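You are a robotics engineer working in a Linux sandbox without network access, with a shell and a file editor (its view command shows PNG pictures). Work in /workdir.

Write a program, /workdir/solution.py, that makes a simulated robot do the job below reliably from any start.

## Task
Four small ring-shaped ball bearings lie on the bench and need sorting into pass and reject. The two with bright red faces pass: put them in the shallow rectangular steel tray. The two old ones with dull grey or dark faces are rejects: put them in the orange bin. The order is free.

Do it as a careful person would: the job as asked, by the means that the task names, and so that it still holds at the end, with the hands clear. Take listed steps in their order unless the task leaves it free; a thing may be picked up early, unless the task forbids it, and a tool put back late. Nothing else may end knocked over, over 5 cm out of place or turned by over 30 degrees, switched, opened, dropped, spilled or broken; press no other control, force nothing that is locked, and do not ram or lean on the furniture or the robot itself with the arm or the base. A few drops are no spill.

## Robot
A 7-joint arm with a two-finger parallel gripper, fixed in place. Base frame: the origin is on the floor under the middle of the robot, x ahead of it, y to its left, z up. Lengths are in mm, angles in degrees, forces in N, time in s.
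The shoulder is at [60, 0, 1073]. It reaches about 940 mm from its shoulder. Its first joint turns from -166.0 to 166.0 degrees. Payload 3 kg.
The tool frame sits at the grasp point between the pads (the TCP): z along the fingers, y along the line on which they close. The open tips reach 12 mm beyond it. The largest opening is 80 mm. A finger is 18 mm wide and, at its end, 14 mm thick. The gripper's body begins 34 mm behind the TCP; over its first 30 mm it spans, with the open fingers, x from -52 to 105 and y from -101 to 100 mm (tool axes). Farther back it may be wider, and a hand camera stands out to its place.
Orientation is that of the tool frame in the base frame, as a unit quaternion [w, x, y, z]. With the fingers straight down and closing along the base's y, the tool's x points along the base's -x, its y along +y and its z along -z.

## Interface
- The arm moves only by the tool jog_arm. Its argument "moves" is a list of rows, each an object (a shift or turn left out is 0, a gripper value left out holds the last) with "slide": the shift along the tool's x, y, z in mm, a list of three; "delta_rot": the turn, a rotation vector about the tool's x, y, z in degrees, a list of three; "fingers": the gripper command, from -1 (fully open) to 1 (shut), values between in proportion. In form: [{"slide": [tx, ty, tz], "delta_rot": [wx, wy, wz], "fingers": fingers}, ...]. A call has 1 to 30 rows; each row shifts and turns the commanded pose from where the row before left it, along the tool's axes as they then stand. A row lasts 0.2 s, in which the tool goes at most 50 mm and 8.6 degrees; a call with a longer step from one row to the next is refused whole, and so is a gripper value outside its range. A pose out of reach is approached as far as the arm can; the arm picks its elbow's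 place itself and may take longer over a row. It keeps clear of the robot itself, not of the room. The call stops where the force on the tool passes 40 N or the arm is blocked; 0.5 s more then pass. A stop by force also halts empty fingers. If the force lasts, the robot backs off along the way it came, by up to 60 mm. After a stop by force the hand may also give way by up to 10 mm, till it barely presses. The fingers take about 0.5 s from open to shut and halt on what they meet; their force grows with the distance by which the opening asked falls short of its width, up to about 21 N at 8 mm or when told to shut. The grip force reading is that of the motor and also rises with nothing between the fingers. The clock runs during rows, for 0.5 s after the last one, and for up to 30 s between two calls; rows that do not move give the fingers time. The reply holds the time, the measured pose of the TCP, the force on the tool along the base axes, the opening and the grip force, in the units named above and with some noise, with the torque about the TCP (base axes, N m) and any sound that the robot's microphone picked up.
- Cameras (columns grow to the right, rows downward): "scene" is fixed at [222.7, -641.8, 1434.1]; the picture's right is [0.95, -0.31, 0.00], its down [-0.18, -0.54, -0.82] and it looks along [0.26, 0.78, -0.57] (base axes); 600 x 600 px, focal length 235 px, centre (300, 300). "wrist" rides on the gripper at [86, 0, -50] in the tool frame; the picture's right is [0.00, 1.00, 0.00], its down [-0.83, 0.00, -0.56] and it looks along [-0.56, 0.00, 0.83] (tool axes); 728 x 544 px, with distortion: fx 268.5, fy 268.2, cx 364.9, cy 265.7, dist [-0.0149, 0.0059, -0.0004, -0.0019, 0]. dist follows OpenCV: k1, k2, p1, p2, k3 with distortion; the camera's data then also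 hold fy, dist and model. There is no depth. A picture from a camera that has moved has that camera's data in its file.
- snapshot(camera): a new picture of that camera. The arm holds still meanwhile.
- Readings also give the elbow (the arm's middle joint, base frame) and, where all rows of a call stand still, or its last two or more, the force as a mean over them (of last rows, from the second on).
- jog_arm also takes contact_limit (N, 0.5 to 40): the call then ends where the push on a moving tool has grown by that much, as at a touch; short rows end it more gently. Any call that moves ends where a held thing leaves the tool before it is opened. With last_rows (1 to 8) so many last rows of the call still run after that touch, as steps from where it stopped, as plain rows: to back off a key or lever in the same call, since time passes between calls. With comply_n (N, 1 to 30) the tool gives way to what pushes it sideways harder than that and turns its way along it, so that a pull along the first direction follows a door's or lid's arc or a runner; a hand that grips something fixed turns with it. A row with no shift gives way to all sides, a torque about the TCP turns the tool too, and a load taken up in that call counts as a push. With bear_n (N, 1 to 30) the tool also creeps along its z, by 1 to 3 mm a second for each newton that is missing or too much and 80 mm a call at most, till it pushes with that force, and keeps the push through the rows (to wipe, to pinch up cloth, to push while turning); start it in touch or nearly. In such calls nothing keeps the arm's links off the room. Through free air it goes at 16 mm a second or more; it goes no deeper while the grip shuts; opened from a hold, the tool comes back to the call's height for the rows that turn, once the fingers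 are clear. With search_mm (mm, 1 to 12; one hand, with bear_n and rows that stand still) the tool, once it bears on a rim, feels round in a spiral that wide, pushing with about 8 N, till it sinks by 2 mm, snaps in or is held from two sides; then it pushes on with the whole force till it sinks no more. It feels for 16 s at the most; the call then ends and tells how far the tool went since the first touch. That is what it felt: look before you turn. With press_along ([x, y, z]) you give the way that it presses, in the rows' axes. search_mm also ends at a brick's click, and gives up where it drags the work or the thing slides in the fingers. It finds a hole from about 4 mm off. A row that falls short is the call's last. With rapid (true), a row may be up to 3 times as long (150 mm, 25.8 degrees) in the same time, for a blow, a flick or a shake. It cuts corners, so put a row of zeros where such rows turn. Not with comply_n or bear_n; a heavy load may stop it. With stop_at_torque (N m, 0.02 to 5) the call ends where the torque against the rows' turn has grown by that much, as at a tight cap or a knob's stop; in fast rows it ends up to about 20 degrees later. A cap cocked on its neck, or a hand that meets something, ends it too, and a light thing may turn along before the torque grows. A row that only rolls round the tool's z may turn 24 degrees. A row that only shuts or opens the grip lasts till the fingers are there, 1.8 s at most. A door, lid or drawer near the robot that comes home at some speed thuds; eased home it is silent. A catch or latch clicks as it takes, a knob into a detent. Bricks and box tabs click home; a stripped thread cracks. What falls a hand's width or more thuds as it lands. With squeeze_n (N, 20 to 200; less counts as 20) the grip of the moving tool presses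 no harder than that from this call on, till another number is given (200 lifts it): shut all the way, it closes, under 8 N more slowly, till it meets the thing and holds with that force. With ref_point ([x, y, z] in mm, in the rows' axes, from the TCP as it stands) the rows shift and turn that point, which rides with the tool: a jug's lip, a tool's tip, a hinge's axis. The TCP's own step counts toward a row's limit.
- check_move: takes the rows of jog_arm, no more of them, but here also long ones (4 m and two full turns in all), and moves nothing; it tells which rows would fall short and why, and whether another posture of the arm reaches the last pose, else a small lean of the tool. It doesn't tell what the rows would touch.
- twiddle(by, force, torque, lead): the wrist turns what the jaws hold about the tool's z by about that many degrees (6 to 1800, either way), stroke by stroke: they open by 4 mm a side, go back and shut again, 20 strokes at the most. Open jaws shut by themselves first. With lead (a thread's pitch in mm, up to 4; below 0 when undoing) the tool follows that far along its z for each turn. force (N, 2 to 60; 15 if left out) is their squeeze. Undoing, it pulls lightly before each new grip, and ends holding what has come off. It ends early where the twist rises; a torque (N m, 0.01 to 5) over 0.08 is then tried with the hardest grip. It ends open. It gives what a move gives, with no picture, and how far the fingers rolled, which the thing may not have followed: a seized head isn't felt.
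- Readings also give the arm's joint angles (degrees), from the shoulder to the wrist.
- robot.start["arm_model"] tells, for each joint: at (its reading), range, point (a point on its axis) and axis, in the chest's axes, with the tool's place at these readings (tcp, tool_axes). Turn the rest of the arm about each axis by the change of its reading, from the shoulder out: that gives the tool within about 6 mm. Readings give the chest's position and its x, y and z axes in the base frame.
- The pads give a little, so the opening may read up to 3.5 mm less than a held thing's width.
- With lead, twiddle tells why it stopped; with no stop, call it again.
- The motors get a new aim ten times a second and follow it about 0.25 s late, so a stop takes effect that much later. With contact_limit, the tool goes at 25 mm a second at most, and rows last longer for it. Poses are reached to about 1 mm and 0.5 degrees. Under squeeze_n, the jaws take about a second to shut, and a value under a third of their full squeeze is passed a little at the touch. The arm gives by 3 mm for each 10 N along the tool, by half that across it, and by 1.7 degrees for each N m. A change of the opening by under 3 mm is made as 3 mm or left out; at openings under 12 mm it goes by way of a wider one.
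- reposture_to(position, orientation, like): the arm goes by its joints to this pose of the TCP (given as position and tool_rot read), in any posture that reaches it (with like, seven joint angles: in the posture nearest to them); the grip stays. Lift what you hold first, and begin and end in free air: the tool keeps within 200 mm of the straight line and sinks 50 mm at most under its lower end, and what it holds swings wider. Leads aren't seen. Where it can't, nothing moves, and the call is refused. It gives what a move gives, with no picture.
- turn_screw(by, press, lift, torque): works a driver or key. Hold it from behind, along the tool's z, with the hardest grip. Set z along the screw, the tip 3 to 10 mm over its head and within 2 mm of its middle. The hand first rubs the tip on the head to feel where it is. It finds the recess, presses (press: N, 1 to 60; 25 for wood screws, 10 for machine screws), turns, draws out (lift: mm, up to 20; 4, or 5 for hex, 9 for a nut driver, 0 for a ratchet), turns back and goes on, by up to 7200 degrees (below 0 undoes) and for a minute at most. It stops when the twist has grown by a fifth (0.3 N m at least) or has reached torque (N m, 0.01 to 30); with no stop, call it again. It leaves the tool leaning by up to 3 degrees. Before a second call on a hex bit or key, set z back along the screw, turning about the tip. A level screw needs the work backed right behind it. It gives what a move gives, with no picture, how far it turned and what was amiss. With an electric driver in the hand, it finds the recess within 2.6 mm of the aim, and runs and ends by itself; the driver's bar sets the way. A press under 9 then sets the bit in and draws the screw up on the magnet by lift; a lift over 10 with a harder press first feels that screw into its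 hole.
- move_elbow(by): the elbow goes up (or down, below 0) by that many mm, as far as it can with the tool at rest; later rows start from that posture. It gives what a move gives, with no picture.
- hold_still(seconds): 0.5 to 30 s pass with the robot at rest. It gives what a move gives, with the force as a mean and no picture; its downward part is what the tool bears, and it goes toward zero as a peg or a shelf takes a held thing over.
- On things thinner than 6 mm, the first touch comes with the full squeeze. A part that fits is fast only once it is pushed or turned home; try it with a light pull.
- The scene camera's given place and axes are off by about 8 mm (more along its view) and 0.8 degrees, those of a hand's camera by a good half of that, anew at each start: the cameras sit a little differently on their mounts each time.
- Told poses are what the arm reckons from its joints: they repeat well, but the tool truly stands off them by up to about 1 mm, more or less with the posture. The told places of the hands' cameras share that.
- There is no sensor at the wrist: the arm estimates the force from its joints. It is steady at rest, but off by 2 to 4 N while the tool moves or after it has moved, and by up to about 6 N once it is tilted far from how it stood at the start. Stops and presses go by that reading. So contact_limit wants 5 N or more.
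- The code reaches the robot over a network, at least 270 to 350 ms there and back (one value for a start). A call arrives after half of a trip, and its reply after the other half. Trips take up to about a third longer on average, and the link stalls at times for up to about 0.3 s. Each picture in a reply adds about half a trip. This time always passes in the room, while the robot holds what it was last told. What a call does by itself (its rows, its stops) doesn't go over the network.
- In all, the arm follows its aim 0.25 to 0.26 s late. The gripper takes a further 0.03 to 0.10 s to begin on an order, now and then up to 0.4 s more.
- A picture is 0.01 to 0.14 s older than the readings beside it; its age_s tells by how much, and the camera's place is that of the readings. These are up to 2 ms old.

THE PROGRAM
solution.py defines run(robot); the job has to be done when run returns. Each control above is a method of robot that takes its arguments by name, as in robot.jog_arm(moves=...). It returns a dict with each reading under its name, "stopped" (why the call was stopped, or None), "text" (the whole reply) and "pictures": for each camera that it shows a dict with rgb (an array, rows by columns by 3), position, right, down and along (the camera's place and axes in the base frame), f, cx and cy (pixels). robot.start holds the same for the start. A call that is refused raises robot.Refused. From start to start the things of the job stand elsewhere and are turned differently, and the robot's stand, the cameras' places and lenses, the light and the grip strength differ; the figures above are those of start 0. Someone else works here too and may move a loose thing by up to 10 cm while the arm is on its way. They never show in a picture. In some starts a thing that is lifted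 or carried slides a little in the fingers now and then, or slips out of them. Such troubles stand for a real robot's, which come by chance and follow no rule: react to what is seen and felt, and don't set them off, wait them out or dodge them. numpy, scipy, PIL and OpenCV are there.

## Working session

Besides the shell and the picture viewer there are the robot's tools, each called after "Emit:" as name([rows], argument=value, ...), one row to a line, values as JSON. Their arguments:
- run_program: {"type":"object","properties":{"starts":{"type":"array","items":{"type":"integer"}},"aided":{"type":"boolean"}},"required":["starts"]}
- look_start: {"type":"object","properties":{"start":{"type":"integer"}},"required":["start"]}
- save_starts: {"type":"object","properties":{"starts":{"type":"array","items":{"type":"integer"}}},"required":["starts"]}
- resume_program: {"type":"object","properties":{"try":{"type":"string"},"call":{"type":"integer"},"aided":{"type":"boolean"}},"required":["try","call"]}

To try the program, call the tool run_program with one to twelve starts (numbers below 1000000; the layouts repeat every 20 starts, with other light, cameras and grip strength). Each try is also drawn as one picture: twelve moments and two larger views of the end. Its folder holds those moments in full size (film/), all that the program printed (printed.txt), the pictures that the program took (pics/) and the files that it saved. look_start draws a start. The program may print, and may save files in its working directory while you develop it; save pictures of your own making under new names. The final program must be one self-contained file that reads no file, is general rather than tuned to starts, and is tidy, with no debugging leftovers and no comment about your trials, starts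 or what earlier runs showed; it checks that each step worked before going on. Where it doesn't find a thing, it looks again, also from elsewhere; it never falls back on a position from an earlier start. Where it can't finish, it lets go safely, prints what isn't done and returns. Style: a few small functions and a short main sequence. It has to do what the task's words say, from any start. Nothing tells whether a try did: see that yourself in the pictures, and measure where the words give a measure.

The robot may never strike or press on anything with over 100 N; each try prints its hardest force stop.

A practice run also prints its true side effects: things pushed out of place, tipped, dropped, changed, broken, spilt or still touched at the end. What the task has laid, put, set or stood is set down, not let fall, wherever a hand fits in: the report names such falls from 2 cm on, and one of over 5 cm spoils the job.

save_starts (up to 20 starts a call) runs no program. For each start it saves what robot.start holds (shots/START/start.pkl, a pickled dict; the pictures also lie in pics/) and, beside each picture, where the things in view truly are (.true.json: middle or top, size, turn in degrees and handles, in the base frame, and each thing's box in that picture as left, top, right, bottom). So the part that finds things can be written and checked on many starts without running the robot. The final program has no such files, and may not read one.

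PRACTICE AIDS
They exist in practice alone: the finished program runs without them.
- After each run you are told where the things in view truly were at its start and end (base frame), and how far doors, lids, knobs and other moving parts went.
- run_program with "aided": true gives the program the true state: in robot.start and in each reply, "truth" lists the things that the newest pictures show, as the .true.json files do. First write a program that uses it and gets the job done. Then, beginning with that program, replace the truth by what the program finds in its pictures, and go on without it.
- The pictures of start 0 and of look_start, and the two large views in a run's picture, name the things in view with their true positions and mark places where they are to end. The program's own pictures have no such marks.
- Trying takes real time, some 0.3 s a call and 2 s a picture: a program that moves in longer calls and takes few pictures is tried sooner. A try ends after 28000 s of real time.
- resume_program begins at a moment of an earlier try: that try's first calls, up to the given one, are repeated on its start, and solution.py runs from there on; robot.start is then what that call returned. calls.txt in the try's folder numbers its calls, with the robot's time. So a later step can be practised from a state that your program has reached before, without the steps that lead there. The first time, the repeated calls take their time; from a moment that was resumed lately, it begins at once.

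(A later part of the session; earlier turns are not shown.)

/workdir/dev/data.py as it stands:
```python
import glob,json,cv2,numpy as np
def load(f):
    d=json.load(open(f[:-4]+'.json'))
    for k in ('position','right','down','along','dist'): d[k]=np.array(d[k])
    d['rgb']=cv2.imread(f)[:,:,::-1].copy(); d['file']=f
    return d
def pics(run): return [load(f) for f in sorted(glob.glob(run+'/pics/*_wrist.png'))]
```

```bash
cd /workdir && cat solution.py | sed -n 400,760p; cat dev/ends.py
```

```text
    def __init__(self, arm):
        self.arm, self.mount, self.level, self.middle = arm, np.zeros(6), None, None
        self.boxes, self.bearings, self.load, self.blocked = {}, [], None, []
        self.clutter, self.scans, self.surface = np.empty((0, 3)), [], set()

    def floor(self, xy):
        return self.level + BOX_FLOOR * any(inside(xy, box) for box in self.boxes.values())

    def heights(self, without=None):
        """Height maps of everything known, one for each margin."""
        points = [self.clutter]
        for box in self.boxes.values():
            area = flat(grid((-100, 100), (-60, 60), step=1)) * turn(box.yaw) + box.xy
            area = area[inside(area, box)]
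            points.append(xyz(area, self.level + np.where(inside(area, box, -2.5), BOX_FLOOR, box.size[2])))
        for bearing in set(self.bearings) - {without}:
            points.append(xyz(bearing.xy + disc(bearing.diameter / 2), self.floor(bearing.xy) + BEARING_HEIGHT))
        points, top = np.vstack(points), np.full((1201, 1201), self.level, np.float32)
        np.maximum.at(top, cell(flat(points)), points[:, 2])
        return np.array([cv2.dilate(top, cv2.getStructuringElement(cv2.MORPH_ELLIPSE, (margin + 1, margin + 1)))
                         for margin in MARGINS])

    def travel(self, goal, clearance=25):
        """Goes to the goal, or above it, just high enough to clear everything on the way."""
        arm, heights = self.arm, self.heights()[-1]
        load, start = self.load if arm.holding else None, arm.pose
        safe = max(resting_height(heights, pose.xy, pose.yaw, underside(arm.state['width'], pose.lean, load))
                   for pose in route(start, goal)) + clearance
        return (start.z > safe or arm.rise(safe - start.z)) and arm.move(goal._replace(z=max(goal.z, safe)))

    def spot_beside(self, box):
        """A spot by the box, on a short way that keeps a load over bare bench and away from its edges."""
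        spots = box.xy + rim(np.add(box.size, 80), box.yaw)[0][:, 2::8].ravel()
        ways = SHOULDER + np.geomspace(self.arm.pose.xy - SHOULDER, spots - SHOULDER, 20)
        bench_share = np.exp(-(abs(ways[..., None] - list(self.surface)) / 70) ** 2).sum(-1) / 6
        risk = (1 - bench_share).clip(0) + sum(inside(ways, other, 30) for other in self.boxes.values())
        cost = (abs(np.diff(ways, axis=0)) * (1 + 5 * risk[1:])).sum(0) + 1000 * risk[-1]
        return spots[(cost + 8 * abs(spots - box.xy) + 2 * (abs(spots - SHOULDER) - 720).clip(0)).argmin()]

    def look(self, xy, height, distance, yaw, lean):
        """A view of a place from this distance, leaning further outward if the reach asks for it."""
        for lean in np.arange(lean, min(lean, -30) - 1, -3):
            camera = axes(yaw, lean) @ CAMERA + distance * axes(yaw, lean - GAZE)[:, 2]
            pose = Pose(xy - flat(camera), self.level + height - camera[2], yaw, lean)
            if in_reach(pose):
                break
        self.travel(pose)
        return View(self.arm.picture(), self.mount)

    def scan(self, view):
        """Points in space from the view just taken and a second one beside it."""
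        pose = self.arm.pose
        if not self.arm.move(pose._replace(xy=pose.xy + 35j * turn(pose.yaw))):
            return np.empty((0, 3))
        return stereo(view, View(self.arm.picture(), self.mount))

    def find_top(self, view):
        """Notes the height and the middle of the bench's top; False if too little of it is in view."""
        points = self.scan(view)
        points = points[abs(abs(flat(points) - SHOULDER) - 550) < 200]
        self.level = commonest(points[:, 2], 500, SHOULDER_Z)
        top = points[abs(points[:, 2] - self.level) < 10]
        self.middle = flat(np.median(top, 0)) if len(top) > 2000 else None
        return self.middle is not None

    def survey(self):
        """Finds the bench, then calibrates the camera on it from four sides; False if there is no bench."""
        for heading in (min(azimuth(self.arm.pose.xy), 75), 35, -15, -65):
            self.arm.face(heading)
            if (self.find_top(View(self.arm.picture(), self.mount))
                    and self.find_top(self.look(self.middle, 0, 360, azimuth(self.middle), GAZE - 6))):
                break
        else:
            return False
        heading = azimuth(self.middle)
        views = [self.look(self.middle + 1j * aside * turn(heading), 0, distance, heading + twist, lean)
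                 for aside, distance, twist, lean in
                 ((-90, 380, -70, 20), (-60, 370, -20, -25), (60, 320, 20, 10), (90, 380, 80, 20))]
        self.mount, self.level = calibrate(views, self.middle, self.level)
        for view in views:
            self.note_things(view)
        self.inspect(self.middle)
        return True

    def hidden(self, view, xy, heights):
        """The share of the edge of a bearing at xy that known things would hide from the view."""
        edge = xyz(xy + 26 * turn(np.arange(0, 360, 60)), self.level + BEARING_HEIGHT)
        sight = edge + np.linspace(0.08, 0.8, 90)[:, None, None] * (view.place - edge)
        return (heights[cell(flat(sight))] > sight[..., 2]).any(0).mean()

    def would_show(self, view, xy, heights):
        """Whether a bearing at xy would be whole in the view, not hidden and not lost in glare."""
        z = self.level + BEARING_HEIGHT
        return (view.covers(xy + disc(26), z).all() and not self.hidden(view, xy, heights)
                and np.median(view.from_above(xy, z, 18)[0][..., 1]) < GLARE - 20)

    def note_things(self, view):
        """Updates the boxes and bearings from a view, and takes them out of the clutter."""
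        centre = view.on_plane(364 + 170j, self.level)
        for name in BOX_SIZES:
            if box := find_box(view, centre, self.level, name):
                shift = abs(box.xy - self.boxes.setdefault(name, box).xy)
                if shift < 130 and (shift > 8 or abs(box.xy - centre) < 50):  # it was moved, or is seen head-on
                    self.boxes[name] = box
        for box in self.boxes.values():
            self.unclutter(inside(flat(self.clutter), box, 14), box.size[2])
        heights = self.heights()[0]
        found = [new for new in find_bearings(view, centre, self.level) if self.hidden(view, new.xy, heights) < 0.6]
        self.bearings = found + [old for old in self.bearings if not self.would_show(view, old.xy, heights)
                                 and all(abs(old.xy - new.xy) > 30 for new in found)]
        for bearing in self.bearings:
            self.unclutter(abs(flat(self.clutter) - bearing.xy) < bearing.diameter / 2 + 14, BEARING_HEIGHT)

    def unclutter(self, which, height):
        self.clutter = self.clutter[~which | (self.clutter[:, 2] > self.level + height + 23)]

    def note_shapes(self, view, points):
        """Adds a scan to what is known of the bench's extent and of the clutter on it."""
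        drop, rays = self.level - view.place[2], points - view.place
        points = view.place + rays * drop / commonest(rays[:, 2], drop - 30, drop + 30)
        top = flat(points[abs(points[:, 2] - self.level) < 8])
        squares, counts = np.unique(50 * np.round(top / 50), return_counts=True)
        self.surface.update(squares[(counts > 40) & (abs(squares - SHOULDER) < REACH)])
        depth, (index, distance) = np.full((166, 245), np.inf), view.sight(points)
        np.minimum.at(depth, index, distance)
        depth[-1] = depth[:, -1] = np.inf
        self.scans.append((view, depth))
        points = points[(distance < 450) & (points[:, 2] > self.level + 16)]
        _, cube, counts = np.unique(np.round(points / 6), axis=0, return_inverse=True, return_counts=True)
        dense = 3 * np.round(points[counts[cube] > 4] / 3)
        self.clutter = self.agreed(np.unique(np.vstack([self.clutter, dense]), axis=0))

    def agreed(self, points):
        """Those points that more scans show than see through."""
        votes = np.zeros(len(points))
        for view, depth in self.scans:
            index, distance = view.sight(points)
            beyond = depth[index] - distance
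            trust = np.isfinite(beyond) * np.where(index[0] < 110, 1, 0.5)  # less beside the fingers
            votes += trust * np.select([beyond > 12, beyond > -12], [-1, 1])
        return points[votes >= 1]

    def glance(self, xy, yaw, lean):
        """A close look for the exact place of a bearing."""
        self.note_things(self.look(xy, BEARING_HEIGHT, 165, yaw, lean))

    def unmoved(self, box):
        """Looks at a box from beside it, so that no load hangs over it; whether it stands where it stood."""
        spot = self.spot_beside(box)
        twist = np.angle((spot - box.xy) / (spot - SHOULDER), deg=True) % 180 - 90
        view = self.look(spot, box.size[2], 175, azimuth(spot) + twist, -10)
        seen, clarity = fit_box(view, box, self.level + box.size[2])
        return abs(seen.xy - box.xy) < 6 and min(clarity[:2].max(), clarity[2:].max()) > 0.55

    def inspect(self, xy, twist=0):
        """A look from high above for things and for the shapes round them."""
        view = self.look(xy, 0, 320, azimuth(xy) + twist, GAZE - 6)
        self.note_shapes(view, self.scan(view))
        self.note_things(view)
        return view

    def missing(self):
        homes = [bearing.home for bearing in self.bearings + ([self.load.bearing] if self.arm.holding else [])]
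        return [name for name in BOX_SIZES if name not in self.boxes or homes.count(name) < 2]

    def search(self, near, twists=(0,)):
        """Looks over the bench outward from near, once for each turn of the hand, until nothing is missing."""
        for twist in twists:
            done = set()
            while self.missing() and self.surface - done and self.arm.has_time:
                unseen = np.array(list(self.surface - done))
                target = unseen[((abs(unseen - unseen[:, None]) < 150).sum(1) - abs(unseen - near) / 15).argmax()]
                view, squares = self.inspect(target, twist), np.array(list(self.surface))
                seen = view.covers(squares[:, None] + 70 * turn([0, 90, 180, 270]), self.level).all(1)
                done.update(squares[seen | (abs(squares - target) < 80)])

    def review(self):
        """Makes sure that everything is found, and looks into both boxes."""
        self.search(self.middle)
        for box in list(self.boxes.values()):
            self.inspect(box.xy)
        self.search(self.middle, (-70, 70, 0))

    def unsorted(self):
        return [b for b in self.bearings if b.home in self.boxes and not inside(b.xy, self.boxes[b.home], -10)]

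    def still_there(self, bearing):
        """The bearing as last seen, or None if it is no longer at its place."""
        return next((b for b in self.unsorted() if b.home == bearing.home and abs(b.xy - bearing.xy) < 15), None)

    def options(self, bearing, spots, play, centre, leans, lean_wish):
        """For each turn of the tool, the poses that bring its point centre down on the spots, and their costs."""
        heights, floor = self.heights(without=bearing), self.floor(spots.mean())
        for lean in leans:
            shape = underside(bearing.diameter + play, lean, self.load if self.arm.holding else None)
            for twist in range(-100, 191, 10):
                yaw = azimuth(spots.mean()) + twist
                offset = axes(yaw, lean) @ centre
                xy = spots - flat(offset)
                rest = resting_height(heights, xy, yaw, shape)
                fall = rest[0] + offset[2] - floor - BEARING_HEIGHT / 2
                tightness = [6, 3, 2, 1] @ (rest[1:] - rest[0]).clip(0, 6) / 6
                cost = 1.5 * fall + tightness + 0.3 * abs(lean - lean_wish) + 0.02 * abs(twist)
                cost += 1000 * ~in_reach(Pose(xy, rest[0] + [[0], [40]], yaw, lean)).all(0)
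                for pose in self.blocked:
                    cost += 30 * (abs(xy - pose.xy) < 12) * (abs(yaw - pose.yaw) + 2 * abs(lean - pose.lean) < 35)
                yield Pose(xy, rest[0], yaw, lean), cost

    def plan_grasp(self, bearing):
        """A bearing is best taken at the lean that the reach asks for at its box, so that it lands flat."""
        heading = azimuth(self.boxes[bearing.home].xy)
        far_spot = Pose(self.boxes[bearing.home].xy + 15 * turn(heading), self.level + 60, heading, 0)
        wish = max([-30] + [lean for lean in range(-25, 1, 5) if in_reach(far_spot._replace(lean=lean))])
        pose = cheapest(self.options(bearing, np.array([bearing.xy]), GRASP_PLAY, [0, 0, 5], range(-30, 46, 5), wish))
        tips = np.abs(axes(0, pose.lean)[2]) @ [9, 0, 12]
        return pose._replace(z=self.floor(bearing.xy) + tips + TIP_GAP[bearing.home])

    def plan_release(self):
        """A bearing goes beside the one that is in its box, or so as to leave a good spot for the next."""
        bearing, grasp, centre = self.load
        box, shallow = self.boxes[bearing.home], bearing.home == 'tray'
        a, b = (np.array(box.size[:2]) - bearing.diameter) / 2 - 5
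        spots = box.xy + flat(grid((-a, a), (-b, b), step=4)) * turn(box.yaw)
        leans = {grasp.lean, 0, -10, -20, -30} if shallow else {0}
        options = list(self.options(bearing, spots, RELEASE_PLAY, centre, leans, grasp.lean))
        if others := [other for other in self.bearings if inside(other.xy, box)]:
            return cheapest(options, sum(crowding(spots - other.xy, (bearing.diameter + other.diameter) / 2)
                                         for other in others))
        next_costs = [(cost + crowding((spots - spots[:, None]) / turn(poses.yaw), bearing.diameter, shallow)).min(1)
                      for poses, cost in options]
        return cheapest(options, np.min(next_costs, 0))


# ---------------------------------------------------------------- the job

def take(arm, bench, bearing, pose):
    """Goes down round a bearing and shuts the fingers; whether they hold it."""
    arm.grip(bearing.diameter + GRASP_PLAY)
    if not (in_reach(pose) and bench.travel(pose) and arm.lower(pose) < 3):
        bench.blocked.append(pose)
        return False
    arm.grip(0)
    bench.bearings.remove(bearing)
    if abs(arm.state['width'] - bearing.diameter) > 6:
        arm.grip(bearing.diameter + GRASP_PLAY)
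        return False
    position, R = arm.frame
    centre = (xyz(bearing.xy, bench.floor(bearing.xy) + BEARING_HEIGHT / 2) - position) @ R * [1, 0, 1]
    bench.load = Load(bearing._replace(diameter=arm.state['width'] + 1), pose, centre)
    return True


def pick(arm, bench, bearing):
    """Looks at a bearing from above and from close by, then takes it; whether it is in the hand."""
    bench.inspect(bearing.xy)
    if bearing := bench.still_there(bearing):
        pose = bench.plan_grasp(bearing)
        bench.glance(bearing.xy, pose.yaw, pose.lean)
        if bearing := bench.still_there(bearing):
            return take(arm, bench, bearing, bench.plan_grasp(bearing))
        bench.blocked.append(pose)
    return False


def set_down(arm, bench, pose):
    """Lowers the held bearing until it touches, and lets go if that is about where it should; whether it did."""
    if not (in_reach(pose) and bench.travel(pose, OVER_RIM) and arm.lower(pose, 8) < 11 and arm.holding):
        bench.blocked.append(pose)
        return False
    position, R = arm.frame
    bench.bearings.append(bench.load.bearing._replace(xy=flat(position + R @ bench.load.centre)))
    arm.grip(bench.load.bearing.diameter + RELEASE_PLAY)
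    arm.rise(40)
    return True


def place(arm, bench):
    """Checks that the held bearing's box is still there, then comes in low and sets it down; whether it did."""
    home = bench.load.bearing.home
    box = bench.boxes[home]
    if not bench.unmoved(box) and arm.holding:
        del bench.boxes[home]
        bench.search(box.xy, (0, -70, 70))
    if not (arm.holding and home in bench.boxes):
        return False
    pose = bench.plan_release()
    beside = pose._replace(xy=arm.pose.xy, z=bench.level + box.size[2] + 2 * OVER_RIM)
    return bench.travel(beside, OVER_RIM) and set_down(arm, bench, pose)


def put_back(arm, bench):
    """Returns the held bearing to where it was taken, or else lets go of it on whatever lies below."""
    if not set_down(arm, bench, bench.load.grasp) and arm.holding:
        arm.lower(arm.pose._replace(z=bench.level))
        arm.grip(bench.load.bearing.diameter + RELEASE_PLAY)
        arm.rise(40)


def deliver(arm, bench):
    """Brings the held bearing to its box, or else back; the hand is empty afterwards."""
    home = bench.load.bearing.home
    for _ in range(4):
        if home in bench.boxes and place(arm, bench):
            return
        if not arm.holding:
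            print(f'a bearing for the {home} slipped from the fingers')
            return
    put_back(arm, bench)


def sort_one(arm, bench):
    """Tries to bring one more bearing to its box, then looks what came of it."""
    def failures(bearing):
        return sum(abs(bearing.xy - pose.xy) < 15 for pose in bench.blocked)

    if pick(arm, bench, min(bench.unsorted(), key=lambda bearing: (failures(bearing), -bearing.diameter))):
        deliver(arm, bench)
    here = arm.pose.xy
    bench.inspect(next((box.xy for box in bench.boxes.values() if inside(here, box)), here))
    bench.search(here)


def report(bench):
    for name in BOX_SIZES:
        box = bench.boxes.get(name)
        count = sum(bearing.home == name and inside(bearing.xy, box) for bearing in bench.bearings) if box else 0
        print(f'{name}: both bearings are in it' if count >= 2 else f'NOT DONE: {count} of 2 bearings in the {name}')


def run(robot):
    arm = Arm(robot)
    bench = Bench(arm)
    if bench.survey():
        bench.review()
    while bench.unsorted() and arm.has_time:
        sort_one(arm, bench)
        if not bench.unsorted():
            bench.review()
    report(bench)
"""ends.py RUN... : the last two inspect pictures (both boxes) of each run"""
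import sys; sys.path.insert(0,'dev')
from data import *
ims=[]
for run in sys.argv[1:]:
    fs = sorted(glob.glob(run+'/pics/*_wrist.png'), key=lambda f:int(f.split('/')[-1].split('_')[0]))
    for f in (fs[-4],fs[-2]):
        im=cv2.imread(f)[65:295,250:480].copy(); cv2.putText(im,run.split('start')[1],(3,18),0,.6,(0,255,255),2); ims.append(im)
ims+=[ims[0]*0]*(-len(ims)%6)
cv2.imwrite('dev/v.png',np.vstack([np.hstack(ims[i:i+6]) for i in range(0,len(ims),6)]))
```

Emit:
run_program(starts=[200,201,202,203,204,205,206,207,208,209], aided=false)

```text
start 200: the program ran to its end; ended at 408 s after 212 calls; force stops 0; side effects: none; picture: runs/033_start200/film.png
truly, at the start (base frame, mm): red-sealed bearing middle [503.0, 340.0, 886.0], turned 45.0 degrees; steel parts tray middle [528.0, 643.0, 891.0], turned 93.0 degrees; red-sealed bearing middle [523.0, 259.0, 886.0], turned 88.0 degrees; old bearing middle [630.0, 320.0, 887.0], turned -90.0 degrees; orange parts bin middle [577.0, 26.0, 915.0], turned -99.0 degrees; old bearing middle [532.0, 422.0, 887.0], turned -51.0 degrees
truly, at the end (base frame, mm): red-sealed bearing middle [531.0, 608.0, 890.0], turned 83.0 degrees; steel parts tray middle [528.0, 643.0, 891.0], turned 93.0 degrees; red-sealed bearing middle [517.0, 661.0, 890.0], turned 80.0 degrees; fitted regulator middle [791.0, 500.0, 1022.0], turned -90.0 degrees; regulator screw middle [801.0, 523.0, 1009.0], turned -90.0 degrees; clean alternator middle [820.0, 500.0, 956.0], turned -90.0 degrees; upper middle drawer middle [591.0, 577.0, 736.0], slid to 0.0 (shut 0.0, open 320.0); sealed white parts bag middle [708.0, 913.0, 904.0]; black screwdriver middle [614.0, 944.0, 892.0], turned -35.0 degrees
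truly, parts that move: upper right drawer slides from 0 (shut) to 320 (open) mm: 0 at the start, 0 to 0 on the way, 0 at the end; vice jaw slides from 0 (shut) to 90 (open) mm: 30 at the start, 30 to 30 on the way, 30 at the end; charger switch turns from -12 (shut) to 12 (open) degrees: -12 at the start, -12 to -12 on the way, -12 at the end; vice handle turns from 0 (shut) to 6480 (open) degrees: 2160 at the start, 2160 to 2160 on the way, 2160 at the end; upper middle drawer slides from 0 (shut) to 320 (open) mm: 0 at the start, 0 to 0 on the way, 0 at the end; lower middle drawer slides from 0 (shut) to 320 (open) mm: 0 at the start, 0 to 0 on the way, 0 at the end; lower right drawer slides from 0 (shut) to 320 (open) mm: 0 at the start, 0 to 0 on the way, 0 at the end
a bearing for the bin slipped from the fingers
a bearing for the tray slipped from the fingers
tray: both bearings are in it
bin: both bearings are in it

start 201: the program ran to its end; ended at 415 s after 227 calls; force stops 0; side effects: none; picture: runs/033_start201/film.png
truly, at the start (base frame, mm): red-sealed bearing middle [184.0, 695.0, 886.0], turned 28.0 degrees; steel parts tray middle [76.0, 785.0, 891.0], turned 114.0 degrees; red-sealed bearing middle [355.0, 552.0, 886.0], turned -47.0 degrees; old bearing middle [140.0, 586.0, 887.0], turned 82.0 degrees; orange parts bin middle [339.0, 403.0, 915.0], turned 129.0 degrees; old bearing middle [182.0, 501.0, 887.0], turned 160.0 degrees
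truly, at the end (base frame, mm): red-sealed bearing middle [61.0, 811.0, 890.0], turned 28.0 degrees; steel parts tray middle [76.0, 785.0, 891.0], turned 114.0 degrees; red-sealed bearing middle [86.0, 759.0, 890.0], turned 53.0 degrees; old bearing middle [318.0, 420.0, 890.0], turned -10.0 degrees; orange parts bin middle [340.0, 404.0, 915.0], turned 129.0 degrees; old bearing middle [359.0, 385.0, 890.0], turned 59.0 degrees; fitted regulator middle [241.0, 878.0, 1022.0], turned -45.0 degrees; regulator screw middle [231.0, 901.0, 1009.0], turned -45.0 degrees; regulator screw middle [264.0, 868.0, 1009.0], turned -45.0 degrees; clean alternator middle [261.0, 898.0, 956.0], turned -45.0 degrees; shaft nut middle [413.0, 739.0, 1026.0], turned -25.0 degrees; ribbed pulley middle [413.0, 739.0, 1017.0], turned -25.0 degrees; upper middle drawer middle [45.0, 791.0, 736.0], slid to 0.0 (shut 0.0, open 320.0); pulley-up alternator middle [414.0, 739.0, 956.0], turned -25.0 degrees
truly, parts that move: vice jaw slides from 0 (shut) to 90 (open) mm: 30 at the start, 30 to 30 on the way, 30 at the end; upper right drawer slides from 0 (shut) to 320 (open) mm: 0 at the start, 0 to 0 on the way, 0 at the end; vice handle turns from 0 (shut) to 6480 (open) degrees: 2160 at the start, 2160 to 2160 on the way, 2160 at the end; upper middle drawer slides from 0 (shut) to 320 (open) mm: 0 at the start, 0 to 0 on the way, 0 at the end; lower right drawer slides from 0 (shut) to 320 (open) mm: 0 at the start, 0 to 0 on the way, 0 at the end; lower middle drawer slides from 0 (shut) to 320 (open) mm: 0 at the start, 0 to 0 on the way, 0 at the end
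a bearing for the bin slipped from the fingers
a bearing for the bin slipped from the fingers
a bearing for the bin slipped from the fingers
tray: both bearings are in it
bin: both bearings are in it

start 202: the program ran to its end; ended at 366 s after 181 calls; force stops 0; side effects: none; picture: runs/033_start202/film.png
truly, at the start (base frame, mm): red-sealed bearing middle [314.0, 324.0, 886.0], turned -135.0 degrees; steel parts tray middle [-12.0, 829.0, 891.0], turned 2.0 degrees; red-sealed bearing middle [297.0, 545.0, 886.0], turned 80.0 degrees; old bearing middle [327.0, 424.0, 887.0], turned -72.0 degrees; orange parts bin middle [443.0, 211.0, 915.0], turned 157.0 degrees; old bearing middle [264.0, 380.0, 887.0], turned 51.0 degrees; shaft nut middle [413.0, 668.0, 1026.0], turned -25.0 degrees; ribbed pulley middle [413.0, 668.0, 1017.0], turned -25.0 degrees
truly, at the end (base frame, mm): red-sealed bearing middle [-36.0, 851.0, 890.0], turned -53.0 degrees; steel parts tray middle [-12.0, 829.0, 891.0], turned 2.0 degrees; red-sealed bearing middle [8.0, 812.0, 890.0], turned 108.0 degrees; old bearing middle [420.0, 225.0, 890.0], turned -102.0 degrees; orange parts bin middle [443.0, 211.0, 915.0], turned 157.0 degrees; old bearing middle [469.0, 201.0, 890.0], turned -2.0 degrees; regulator screw middle [231.0, 831.0, 1009.0], turned -45.0 degrees; fitted regulator middle [241.0, 807.0, 1022.0], turned -45.0 degrees; regulator screw middle [264.0, 797.0, 1009.0], turned -45.0 degrees; sealed white parts bag middle [-110.0, 1040.0, 904.0]; clean alternator middle [261.0, 827.0, 956.0], turned -45.0 degrees; black screwdriver middle [-199.0, 995.0, 892.0], turned 10.0 degrees
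truly, parts that move: vice jaw slides from 0 (shut) to 90 (open) mm: 30 at the start, 30 to 30 on the way, 30 at the end; upper right drawer slides from 0 (shut) to 320 (open) mm: 0 at the start, 0 to 0 on the way, 0 at the end; vice handle turns from 0 (shut) to 6480 (open) degrees: 2160 at the start, 2160 to 2160 on the way, 2160 at the end; lamp switch turns from -12 (shut) to 12 (open) degrees: 12 at the start, 12 to 12 on the way, 12 at the end; charger switch turns from -12 (shut) to 12 (open) degrees: -12 at the start, -12 to -12 on the way, -12 at the end; upper middle drawer slides from 0 (shut) to 320 (open) mm: 0 at the start, 0 to 0 on the way, 0 at the end; lower right drawer slides from 0 (shut) to 320 (open) mm: 0 at the start, 0 to 0 on the way, 0 at the end
tray: both bearings are in it
bin: both bearings are in it

start 203: the program ran to its end; ended at 308 s after 160 calls; force stops 0; side effects: none; picture: runs/033_start203/film.png
truly, at the start (base frame, mm): red-sealed bearing middle [128.0, 602.0, 886.0], turned 10.0 degrees; steel parts tray middle [19.0, 759.0, 891.0], turned 139.0 degrees; red-sealed bearing middle [180.0, 494.0, 886.0], turned -79.0 degrees; old bearing middle [168.0, 663.0, 887.0], turned -156.0 degrees; orange parts bin middle [413.0, 421.0, 915.0], turned 51.0 degrees; old bearing middle [271.0, 430.0, 887.0], turned -135.0 degrees
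truly, at the end (base frame, mm): red-sealed bearing middle [-3.0, 780.0, 890.0], turned 29.0 degrees; steel parts tray middle [19.0, 759.0, 891.0], turned 139.0 degrees; red-sealed bearing middle [41.0, 744.0, 890.0], turned -63.0 degrees; old bearing middle [431.0, 441.0, 890.0], turned 113.0 degrees; orange parts bin middle [414.0, 421.0, 915.0], turned 51.0 degrees; old bearing middle [396.0, 399.0, 890.0], turned -139.0 degrees; fitted regulator middle [241.0, 878.0, 1022.0], turned -45.0 degrees; regulator screw middle [231.0, 901.0, 1009.0], turned -45.0 degrees; regulator screw middle [264.0, 868.0, 1009.0], turned -45.0 degrees; clean alternator middle [261.0, 898.0, 956.0], turned -45.0 degrees; upper middle drawer middle [45.0, 791.0, 736.0], slid to 0.0 (shut 0.0, open 320.0); shaft nut middle [413.0, 739.0, 1026.0], turned -25.0 degrees; ribbed pulley middle [413.0, 739.0, 1017.0], turned -25.0 degrees
truly, parts that move: upper right drawer slides from 0 (shut) to 320 (open) mm: 0 at the start, 0 to 0 on the way, 0 at the end; vice jaw slides from 0 (shut) to 90 (open) mm: 30 at the start, 30 to 30 on the way, 30 at the end; vice handle turns from 0 (shut) to 6480 (open) degrees: 2160 at the start, 2160 to 2160 on the way, 2160 at the end; upper middle drawer slides from 0 (shut) to 320 (open) mm: 0 at the start, 0 to 0 on the way, 0 at the end; lower right drawer slides from 0 (shut) to 320 (open) mm: 0 at the start, 0 to 0 on the way, 0 at the end; lower middle drawer slides from 0 (shut) to 320 (open) mm: 0 at the start, 0 to 0 on the way, 0 at the end
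tray: both bearings are in it
bin: both bearings are in it

start 204: the program ran to its end; ended at 317 s after 160 calls; force stops 0; side effects: none; picture: runs/033_start204/film.png
truly, at the start (base frame, mm): red-sealed bearing middle [136.0, 615.0, 886.0], turned -140.0 degrees; steel parts tray middle [27.0, 758.0, 891.0], turned -76.0 degrees; red-sealed bearing middle [333.0, 596.0, 886.0], turned 162.0 degrees; old bearing middle [239.0, 607.0, 887.0], turned 133.0 degrees; orange parts bin middle [472.0, 321.0, 915.0], turned 8.0 degrees; old bearing middle [277.0, 405.0, 887.0], turned -30.0 degrees
truly, at the end (base frame, mm): red-sealed bearing middle [36.0, 733.0, 890.0], turned -161.0 degrees; steel parts tray middle [27.0, 758.0, 891.0], turned -76.0 degrees; red-sealed bearing middle [23.0, 785.0, 890.0], turned -111.0 degrees; old bearing middle [498.0, 333.0, 890.0], turned 7.0 degrees; orange parts bin middle [472.0, 321.0, 915.0], turned 8.0 degrees; old bearing middle [447.0, 319.0, 890.0], turned -114.0 degrees; fitted regulator middle [241.0, 878.0, 1022.0], turned -45.0 degrees; regulator screw middle [231.0, 901.0, 1009.0], turned -45.0 degrees; regulator screw middle [264.0, 868.0, 1009.0], turned -45.0 degrees; clean alternator middle [261.0, 898.0, 956.0], turned -45.0 degrees; upper middle drawer middle [45.0, 791.0, 736.0], slid to 0.0 (shut 0.0, open 320.0); shaft nut middle [413.0, 739.0, 1026.0], turned -25.0 degrees; ribbed pulley middle [413.0, 739.0, 1017.0], turned -25.0 degrees
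truly, parts that move: upper right drawer slides from 0 (shut) to 320 (open) mm: 0 at the start, 0 to 0 on the way, 0 at the end; vice jaw slides from 0 (shut) to 90 (open) mm: 30 at the start, 30 to 30 on the way, 30 at the end; lamp switch turns from -12 (shut) to 12 (open) degrees: 12 at the start, 12 to 12 on the way, 12 at the end; charger switch turns from -12 (shut) to 12 (open) degrees: -12 at the start, -12 to -12 on the way, -12 at the end; vice handle turns from 0 (shut) to 6480 (open) degrees: 2160 at the start, 2160 to 2160 on the way, 2160 at the end; upper middle drawer slides from 0 (shut) to 320 (open) mm: 0 at the start, 0 to 0 on the way, 0 at the end; lower right drawer slides from 0 (shut) to 320 (open) mm: 0 at the start, 0 to 0 on the way, 0 at the end
tray: both bearings are in it
bin: both bearings are in it

start 205: the program ran to its end; ended at 320 s after 167 calls; force stops 0; side effects: none; picture: runs/033_start205/film.png
truly, at the start (base frame, mm): red-sealed bearing middle [419.0, 390.0, 886.0], turned 17.0 degrees; steel parts tray middle [549.0, 617.0, 891.0], turned 33.0 degrees; red-sealed bearing middle [613.0, 183.0, 886.0], turned 137.0 degrees; old bearing middle [421.0, 283.0, 887.0], turned 48.0 degrees; orange parts bin middle [597.0, -59.0, 915.0], turned -104.0 degrees; old bearing middle [538.0, 331.0, 887.0], turned 79.0 degrees
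truly, at the end (base frame, mm): red-sealed bearing middle [576.0, 636.0, 890.0], turned 32.0 degrees; steel parts tray middle [549.0, 617.0, 891.0], turned 33.0 degrees; red-sealed bearing middle [530.0, 604.0, 890.0], turned -159.0 degrees; old bearing middle [585.0, -33.0, 890.0], turned 8.0 degrees; orange parts bin middle [597.0, -59.0, 915.0], turned -104.0 degrees; old bearing middle [608.0, -82.0, 890.0], turned 2.0 degrees; fitted regulator middle [741.0, 450.0, 1022.0], turned -90.0 degrees; regulator screw middle [751.0, 473.0, 1009.0], turned -90.0 degrees; regulator screw middle [751.0, 426.0, 1009.0], turned -90.0 degrees; clean alternator middle [770.0, 450.0, 956.0], turned -90.0 degrees; shaft nut middle [765.0, 230.0, 1026.0], turned -70.0 degrees; ribbed pulley middle [765.0, 230.0, 1017.0], turned -70.0 degrees; pulley-up alternator middle [765.0, 230.0, 956.0], turned -70.0 degrees; upper middle drawer middle [541.0, 527.0, 736.0], slid to 0.0 (shut 0.0, open 320.0); wire brush middle [902.0, 391.0, 903.0], turned -88.0 degrees
truly, parts that move: upper middle drawer slides from 0 (shut) to 320 (open) mm: 0 at the start, 0 to 0 on the way, 0 at the end; vice jaw slides from 0 (shut) to 90 (open) mm: 30 at the start, 30 to 30 on the way, 30 at the end; upper right drawer slides from 0 (shut) to 320 (open) mm: 0 at the start, 0 to 0 on the way, 0 at the end; charger switch turns from -12 (shut) to 12 (open) degrees: -12 at the start, -12 to -12 on the way, -12 at the end; lamp switch turns from -12 (shut) to 12 (open) degrees: 12 at the start, 12 to 12 on the way, 12 at the end; vice handle turns from 0 (shut) to 6480 (open) degrees: 2160 at the start, 2160 to 2160 on the way, 2160 at the end; lower middle drawer slides from 0 (shut) to 320 (open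) mm: 0 at the start, 0 to 0 on the way, 0 at the end; lower right drawer slides from 0 (shut) to 320 (open) mm: 0 at the start, 0 to 0 on the way, 0 at the end
tray: both bearings are in it
bin: both bearings are in it

start 206: the program ran to its end; ended at 414 s after 225 calls; force stops 0; side effects: none; picture: runs/033_start206/film.png
truly, at the start (base frame, mm): red-sealed bearing middle [175.0, 601.0, 886.0], turned 66.0 degrees; steel parts tray middle [107.0, 767.0, 891.0], turned 86.0 degrees; red-sealed bearing middle [363.0, 578.0, 886.0], turned -121.0 degrees; old bearing middle [297.0, 701.0, 887.0], turned 0.0 degrees; orange parts bin middle [515.0, 421.0, 915.0], turned 96.0 degrees; old bearing middle [308.0, 434.0, 887.0], turned 32.0 degrees; shaft nut middle [449.0, 774.0, 1026.0], turned -25.0 degrees; ribbed pulley middle [449.0, 774.0, 1017.0], turned -25.0 degrees
truly, at the end (base frame, mm): red-sealed bearing middle [106.0, 735.0, 890.0], turned 31.0 degrees; steel parts tray middle [107.0, 767.0, 891.0], turned 86.0 degrees; red-sealed bearing middle [114.0, 789.0, 890.0], turned -160.0 degrees; orange parts bin middle [515.0, 421.0, 915.0], turned 96.0 degrees; fitted regulator middle [277.0, 913.0, 1022.0], turned -45.0 degrees; regulator screw middle [267.0, 937.0, 1009.0], turned -45.0 degrees; regulator screw middle [300.0, 903.0, 1009.0], turned -45.0 degrees; clean alternator middle [297.0, 933.0, 956.0], turned -45.0 degrees; ribbed pulley middle [449.0, 774.0, 1017.0], turned -25.0 degrees; upper middle drawer middle [80.0, 826.0, 736.0], slid to 0.0 (shut 0.0, open 320.0); pulley-up alternator middle [449.0, 774.0, 956.0], turned -25.0 degrees
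truly, parts that move: upper right drawer slides from 0 (shut) to 320 (open) mm: 0 at the start, 0 to 0 on the way, 0 at the end; vice jaw slides from 0 (shut) to 90 (open) mm: 30 at the start, 30 to 30 on the way, 30 at the end; upper middle drawer slides from 0 (shut) to 320 (open) mm: 0 at the start, 0 to 0 on the way, 0 at the end; vice handle turns from 0 (shut) to 6480 (open) degrees: 2160 at the start, 2160 to 2160 on the way, 2160 at the end; lower right drawer slides from 0 (shut) to 320 (open) mm: 0 at the start, 0 to 0 on the way, 0 at the end; lower middle drawer slides from 0 (shut) to 320 (open) mm: 0 at the start, 0 to 0 on the way, 0 at the end
a bearing for the tray slipped from the fingers
a bearing for the bin slipped from the fingers
a bearing for the tray slipped from the fingers
tray: both bearings are in it
bin: both bearings are in it

start 207: the program ran to its end; ended at 436 s after 225 calls; force stops 0; side effects: none; picture: runs/033_start207/film.png
truly, at the start (base frame, mm): red-sealed bearing middle [104.0, 653.0, 886.0], turned -163.0 degrees; steel parts tray middle [116.0, 804.0, 891.0], turned -135.0 degrees; red-sealed bearing middle [405.0, 588.0, 886.0], turned -24.0 degrees; old bearing middle [367.0, 521.0, 887.0], turned -114.0 degrees; orange parts bin middle [543.0, 290.0, 915.0], turned 141.0 degrees; old bearing middle [462.0, 463.0, 887.0], turned -77.0 degrees
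truly, at the end (base frame, mm): red-sealed bearing middle [141.0, 824.0, 890.0], turned 63.0 degrees; steel parts tray middle [116.0, 804.0, 891.0], turned -135.0 degrees; red-sealed bearing middle [103.0, 784.0, 890.0], turned -19.0 degrees; old bearing middle [572.0, 284.0, 890.0], turned -142.0 degrees; orange parts bin middle [543.0, 290.0, 915.0], turned 141.0 degrees; old bearing middle [517.0, 293.0, 890.0], turned -159.0 degrees; fitted regulator middle [276.0, 913.0, 1022.0], turned -45.0 degrees; regulator screw middle [267.0, 937.0, 1009.0], turned -45.0 degrees; regulator screw middle [300.0, 903.0, 1009.0], turned -45.0 degrees; clean alternator middle [297.0, 933.0, 956.0], turned -45.0 degrees; shaft nut middle [449.0, 774.0, 1026.0], turned -25.0 degrees; ribbed pulley middle [449.0, 774.0, 1017.0], turned -25.0 degrees; upper middle drawer middle [80.0, 826.0, 736.0], slid to 0.0 (shut 0.0, open 320.0); pulley-up alternator middle [449.0, 774.0, 956.0], turned -25.0 degrees
truly, parts that move: upper right drawer slides from 0 (shut) to 320 (open) mm: 0 at the start, 0 to 0 on the way, 0 at the end; vice jaw slides from 0 (shut) to 90 (open) mm: 30 at the start, 30 to 30 on the way, 30 at the end; upper middle drawer slides from 0 (shut) to 320 (open) mm: 0 at the start, 0 to 0 on the way, 0 at the end; vice handle turns from 0 (shut) to 6480 (open) degrees: 2160 at the start, 2160 to 2160 on the way, 2160 at the end; lower middle drawer slides from 0 (shut) to 320 (open) mm: 0 at the start, 0 to 0 on the way, 0 at the end
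a bearing for the tray slipped from the fingers
a bearing for the tray slipped from the fingers
a bearing for the tray slipped from the fingers
tray: both bearings are in it
bin: both bearings are in it

start 208: the program ran to its end; ended at 350 s after 190 calls; force stops 0; side effects: none; picture: runs/033_start208/film.png
truly, at the start (base frame, mm): red-sealed bearing middle [111.0, 643.0, 886.0], turned 122.0 degrees; steel parts tray middle [1.0, 788.0, 891.0], turned -33.0 degrees; red-sealed bearing middle [293.0, 622.0, 886.0], turned 111.0 degrees; old bearing middle [194.0, 870.0, 887.0], turned 50.0 degrees; orange parts bin middle [503.0, 398.0, 915.0], turned 78.0 degrees; old bearing middle [339.0, 445.0, 887.0], turned -39.0 degrees
truly, at the end (base frame, mm): red-sealed bearing middle [-29.0, 806.0, 890.0], turned 159.0 degrees; steel parts tray middle [1.0, 788.0, 891.0], turned -33.0 degrees; red-sealed bearing middle [19.0, 773.0, 890.0], turned 138.0 degrees; old bearing middle [512.0, 424.0, 890.0], turned -80.0 degrees; orange parts bin middle [503.0, 399.0, 915.0], turned 78.0 degrees; old bearing middle [498.0, 372.0, 890.0], turned -174.0 degrees; fitted regulator middle [241.0, 948.0, 1022.0], turned -45.0 degrees; regulator screw middle [232.0, 972.0, 1009.0], turned -45.0 degrees; regulator screw middle [265.0, 939.0, 1009.0], turned -45.0 degrees; clean alternator middle [262.0, 969.0, 956.0], turned -45.0 degrees; upper middle drawer middle [45.0, 862.0, 736.0], slid to 0.0 (shut 0.0, open 320.0)
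truly, parts that move: upper right drawer slides from 0 (shut) to 320 (open) mm: 0 at the start, 0 to 0 on the way, 0 at the end; vice jaw slides from 0 (shut) to 90 (open) mm: 30 at the start, 30 to 30 on the way, 30 at the end; vice handle turns from 0 (shut) to 6480 (open) degrees: 2160 at the start, 2160 to 2160 on the way, 2160 at the end; lamp switch turns from -12 (shut) to 12 (open) degrees: 12 at the start, 12 to 12 on the way, 12 at the end; charger switch turns from -12 (shut) to 12 (open) degrees: -12 at the start, -12 to -12 on the way, -12 at the end; upper middle drawer slides from 0 (shut) to 320 (open) mm: 0 at the start, 0 to 0 on the way, 0 at the end; lower right drawer slides from 0 (shut) to 320 (open) mm: 0 at the start, 0 to 0 on the way, 0 at the end; lower middle drawer slides from 0 (shut) to 320 (open) mm: 0 at the start, 0 to 0 on the way, 0 at the end
a bearing for the bin slipped from the fingers
tray: both bearings are in it
bin: both bearings are in it

start 209: the program ran to its end; ended at 330 s after 167 calls; force stops 0; side effects: none; picture: runs/033_start209/film.png
truly, at the start (base frame, mm): red-sealed bearing middle [99.0, 511.0, 886.0], turned -30.0 degrees; steel parts tray middle [11.0, 690.0, 891.0], turned 116.0 degrees; red-sealed bearing middle [307.0, 562.0, 886.0], turned 84.0 degrees; old bearing middle [75.0, 576.0, 887.0], turned -129.0 degrees; orange parts bin middle [503.0, 270.0, 915.0], turned -106.0 degrees; old bearing middle [228.0, 371.0, 887.0], turned -85.0 degrees
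truly, at the end (base frame, mm): red-sealed bearing middle [-5.0, 720.0, 890.0], turned -31.0 degrees; steel parts tray middle [11.0, 690.0, 891.0], turned 116.0 degrees; red-sealed bearing middle [26.0, 671.0, 890.0], turned 79.0 degrees; old bearing middle [511.0, 300.0, 890.0], turned 163.0 degrees; orange parts bin middle [503.0, 270.0, 915.0], turned -106.0 degrees; old bearing middle [497.0, 245.0, 890.0], turned -99.0 degrees; fitted regulator middle [241.0, 807.0, 1022.0], turned -45.0 degrees; regulator screw middle [231.0, 831.0, 1009.0], turned -45.0 degrees; regulator screw middle [264.0, 797.0, 1009.0], turned -45.0 degrees; clean alternator middle [261.0, 827.0, 956.0], turned -45.0 degrees; upper middle drawer middle [45.0, 720.0, 736.0], slid to 0.0 (shut 0.0, open 320.0); sealed white parts bag middle [-110.0, 1040.0, 904.0]; black screwdriver middle [-199.0, 995.0, 892.0], turned 10.0 degrees
truly, parts that move: vice jaw slides from 0 (shut) to 90 (open) mm: 30 at the start, 30 to 30 on the way, 30 at the end; upper right drawer slides from 0 (shut) to 320 (open) mm: 0 at the start, 0 to 0 on the way, 0 at the end; vice handle turns from 0 (shut) to 6480 (open) degrees: 2160 at the start, 2160 to 2160 on the way, 2160 at the end; upper middle drawer slides from 0 (shut) to 320 (open) mm: 0 at the start, 0 to 0 on the way, 0 at the end; lower right drawer slides from 0 (shut) to 320 (open) mm: 0 at the start, 0 to 0 on the way, 0 at the end; lower middle drawer slides from 0 (shut) to 320 (open) mm: 0 at the start, 0 to 0 on the way, 0 at the end
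tray: both bearings are in it
bin: both bearings are in it
```

```bash
cd /workdir && python dev/ends.py runs/033_start20{0,1,2,3,4,5,6,7,8,9} && ls runs/033_start200 && cat runs/033_start200/printed.txt
```

```text
calls.txt
film
film.png
pics
printed.txt
solution.py
a bearing for the bin slipped from the fingers
a bearing for the tray slipped from the fingers
tray: both bearings are in it
bin: both bearings are in it
```

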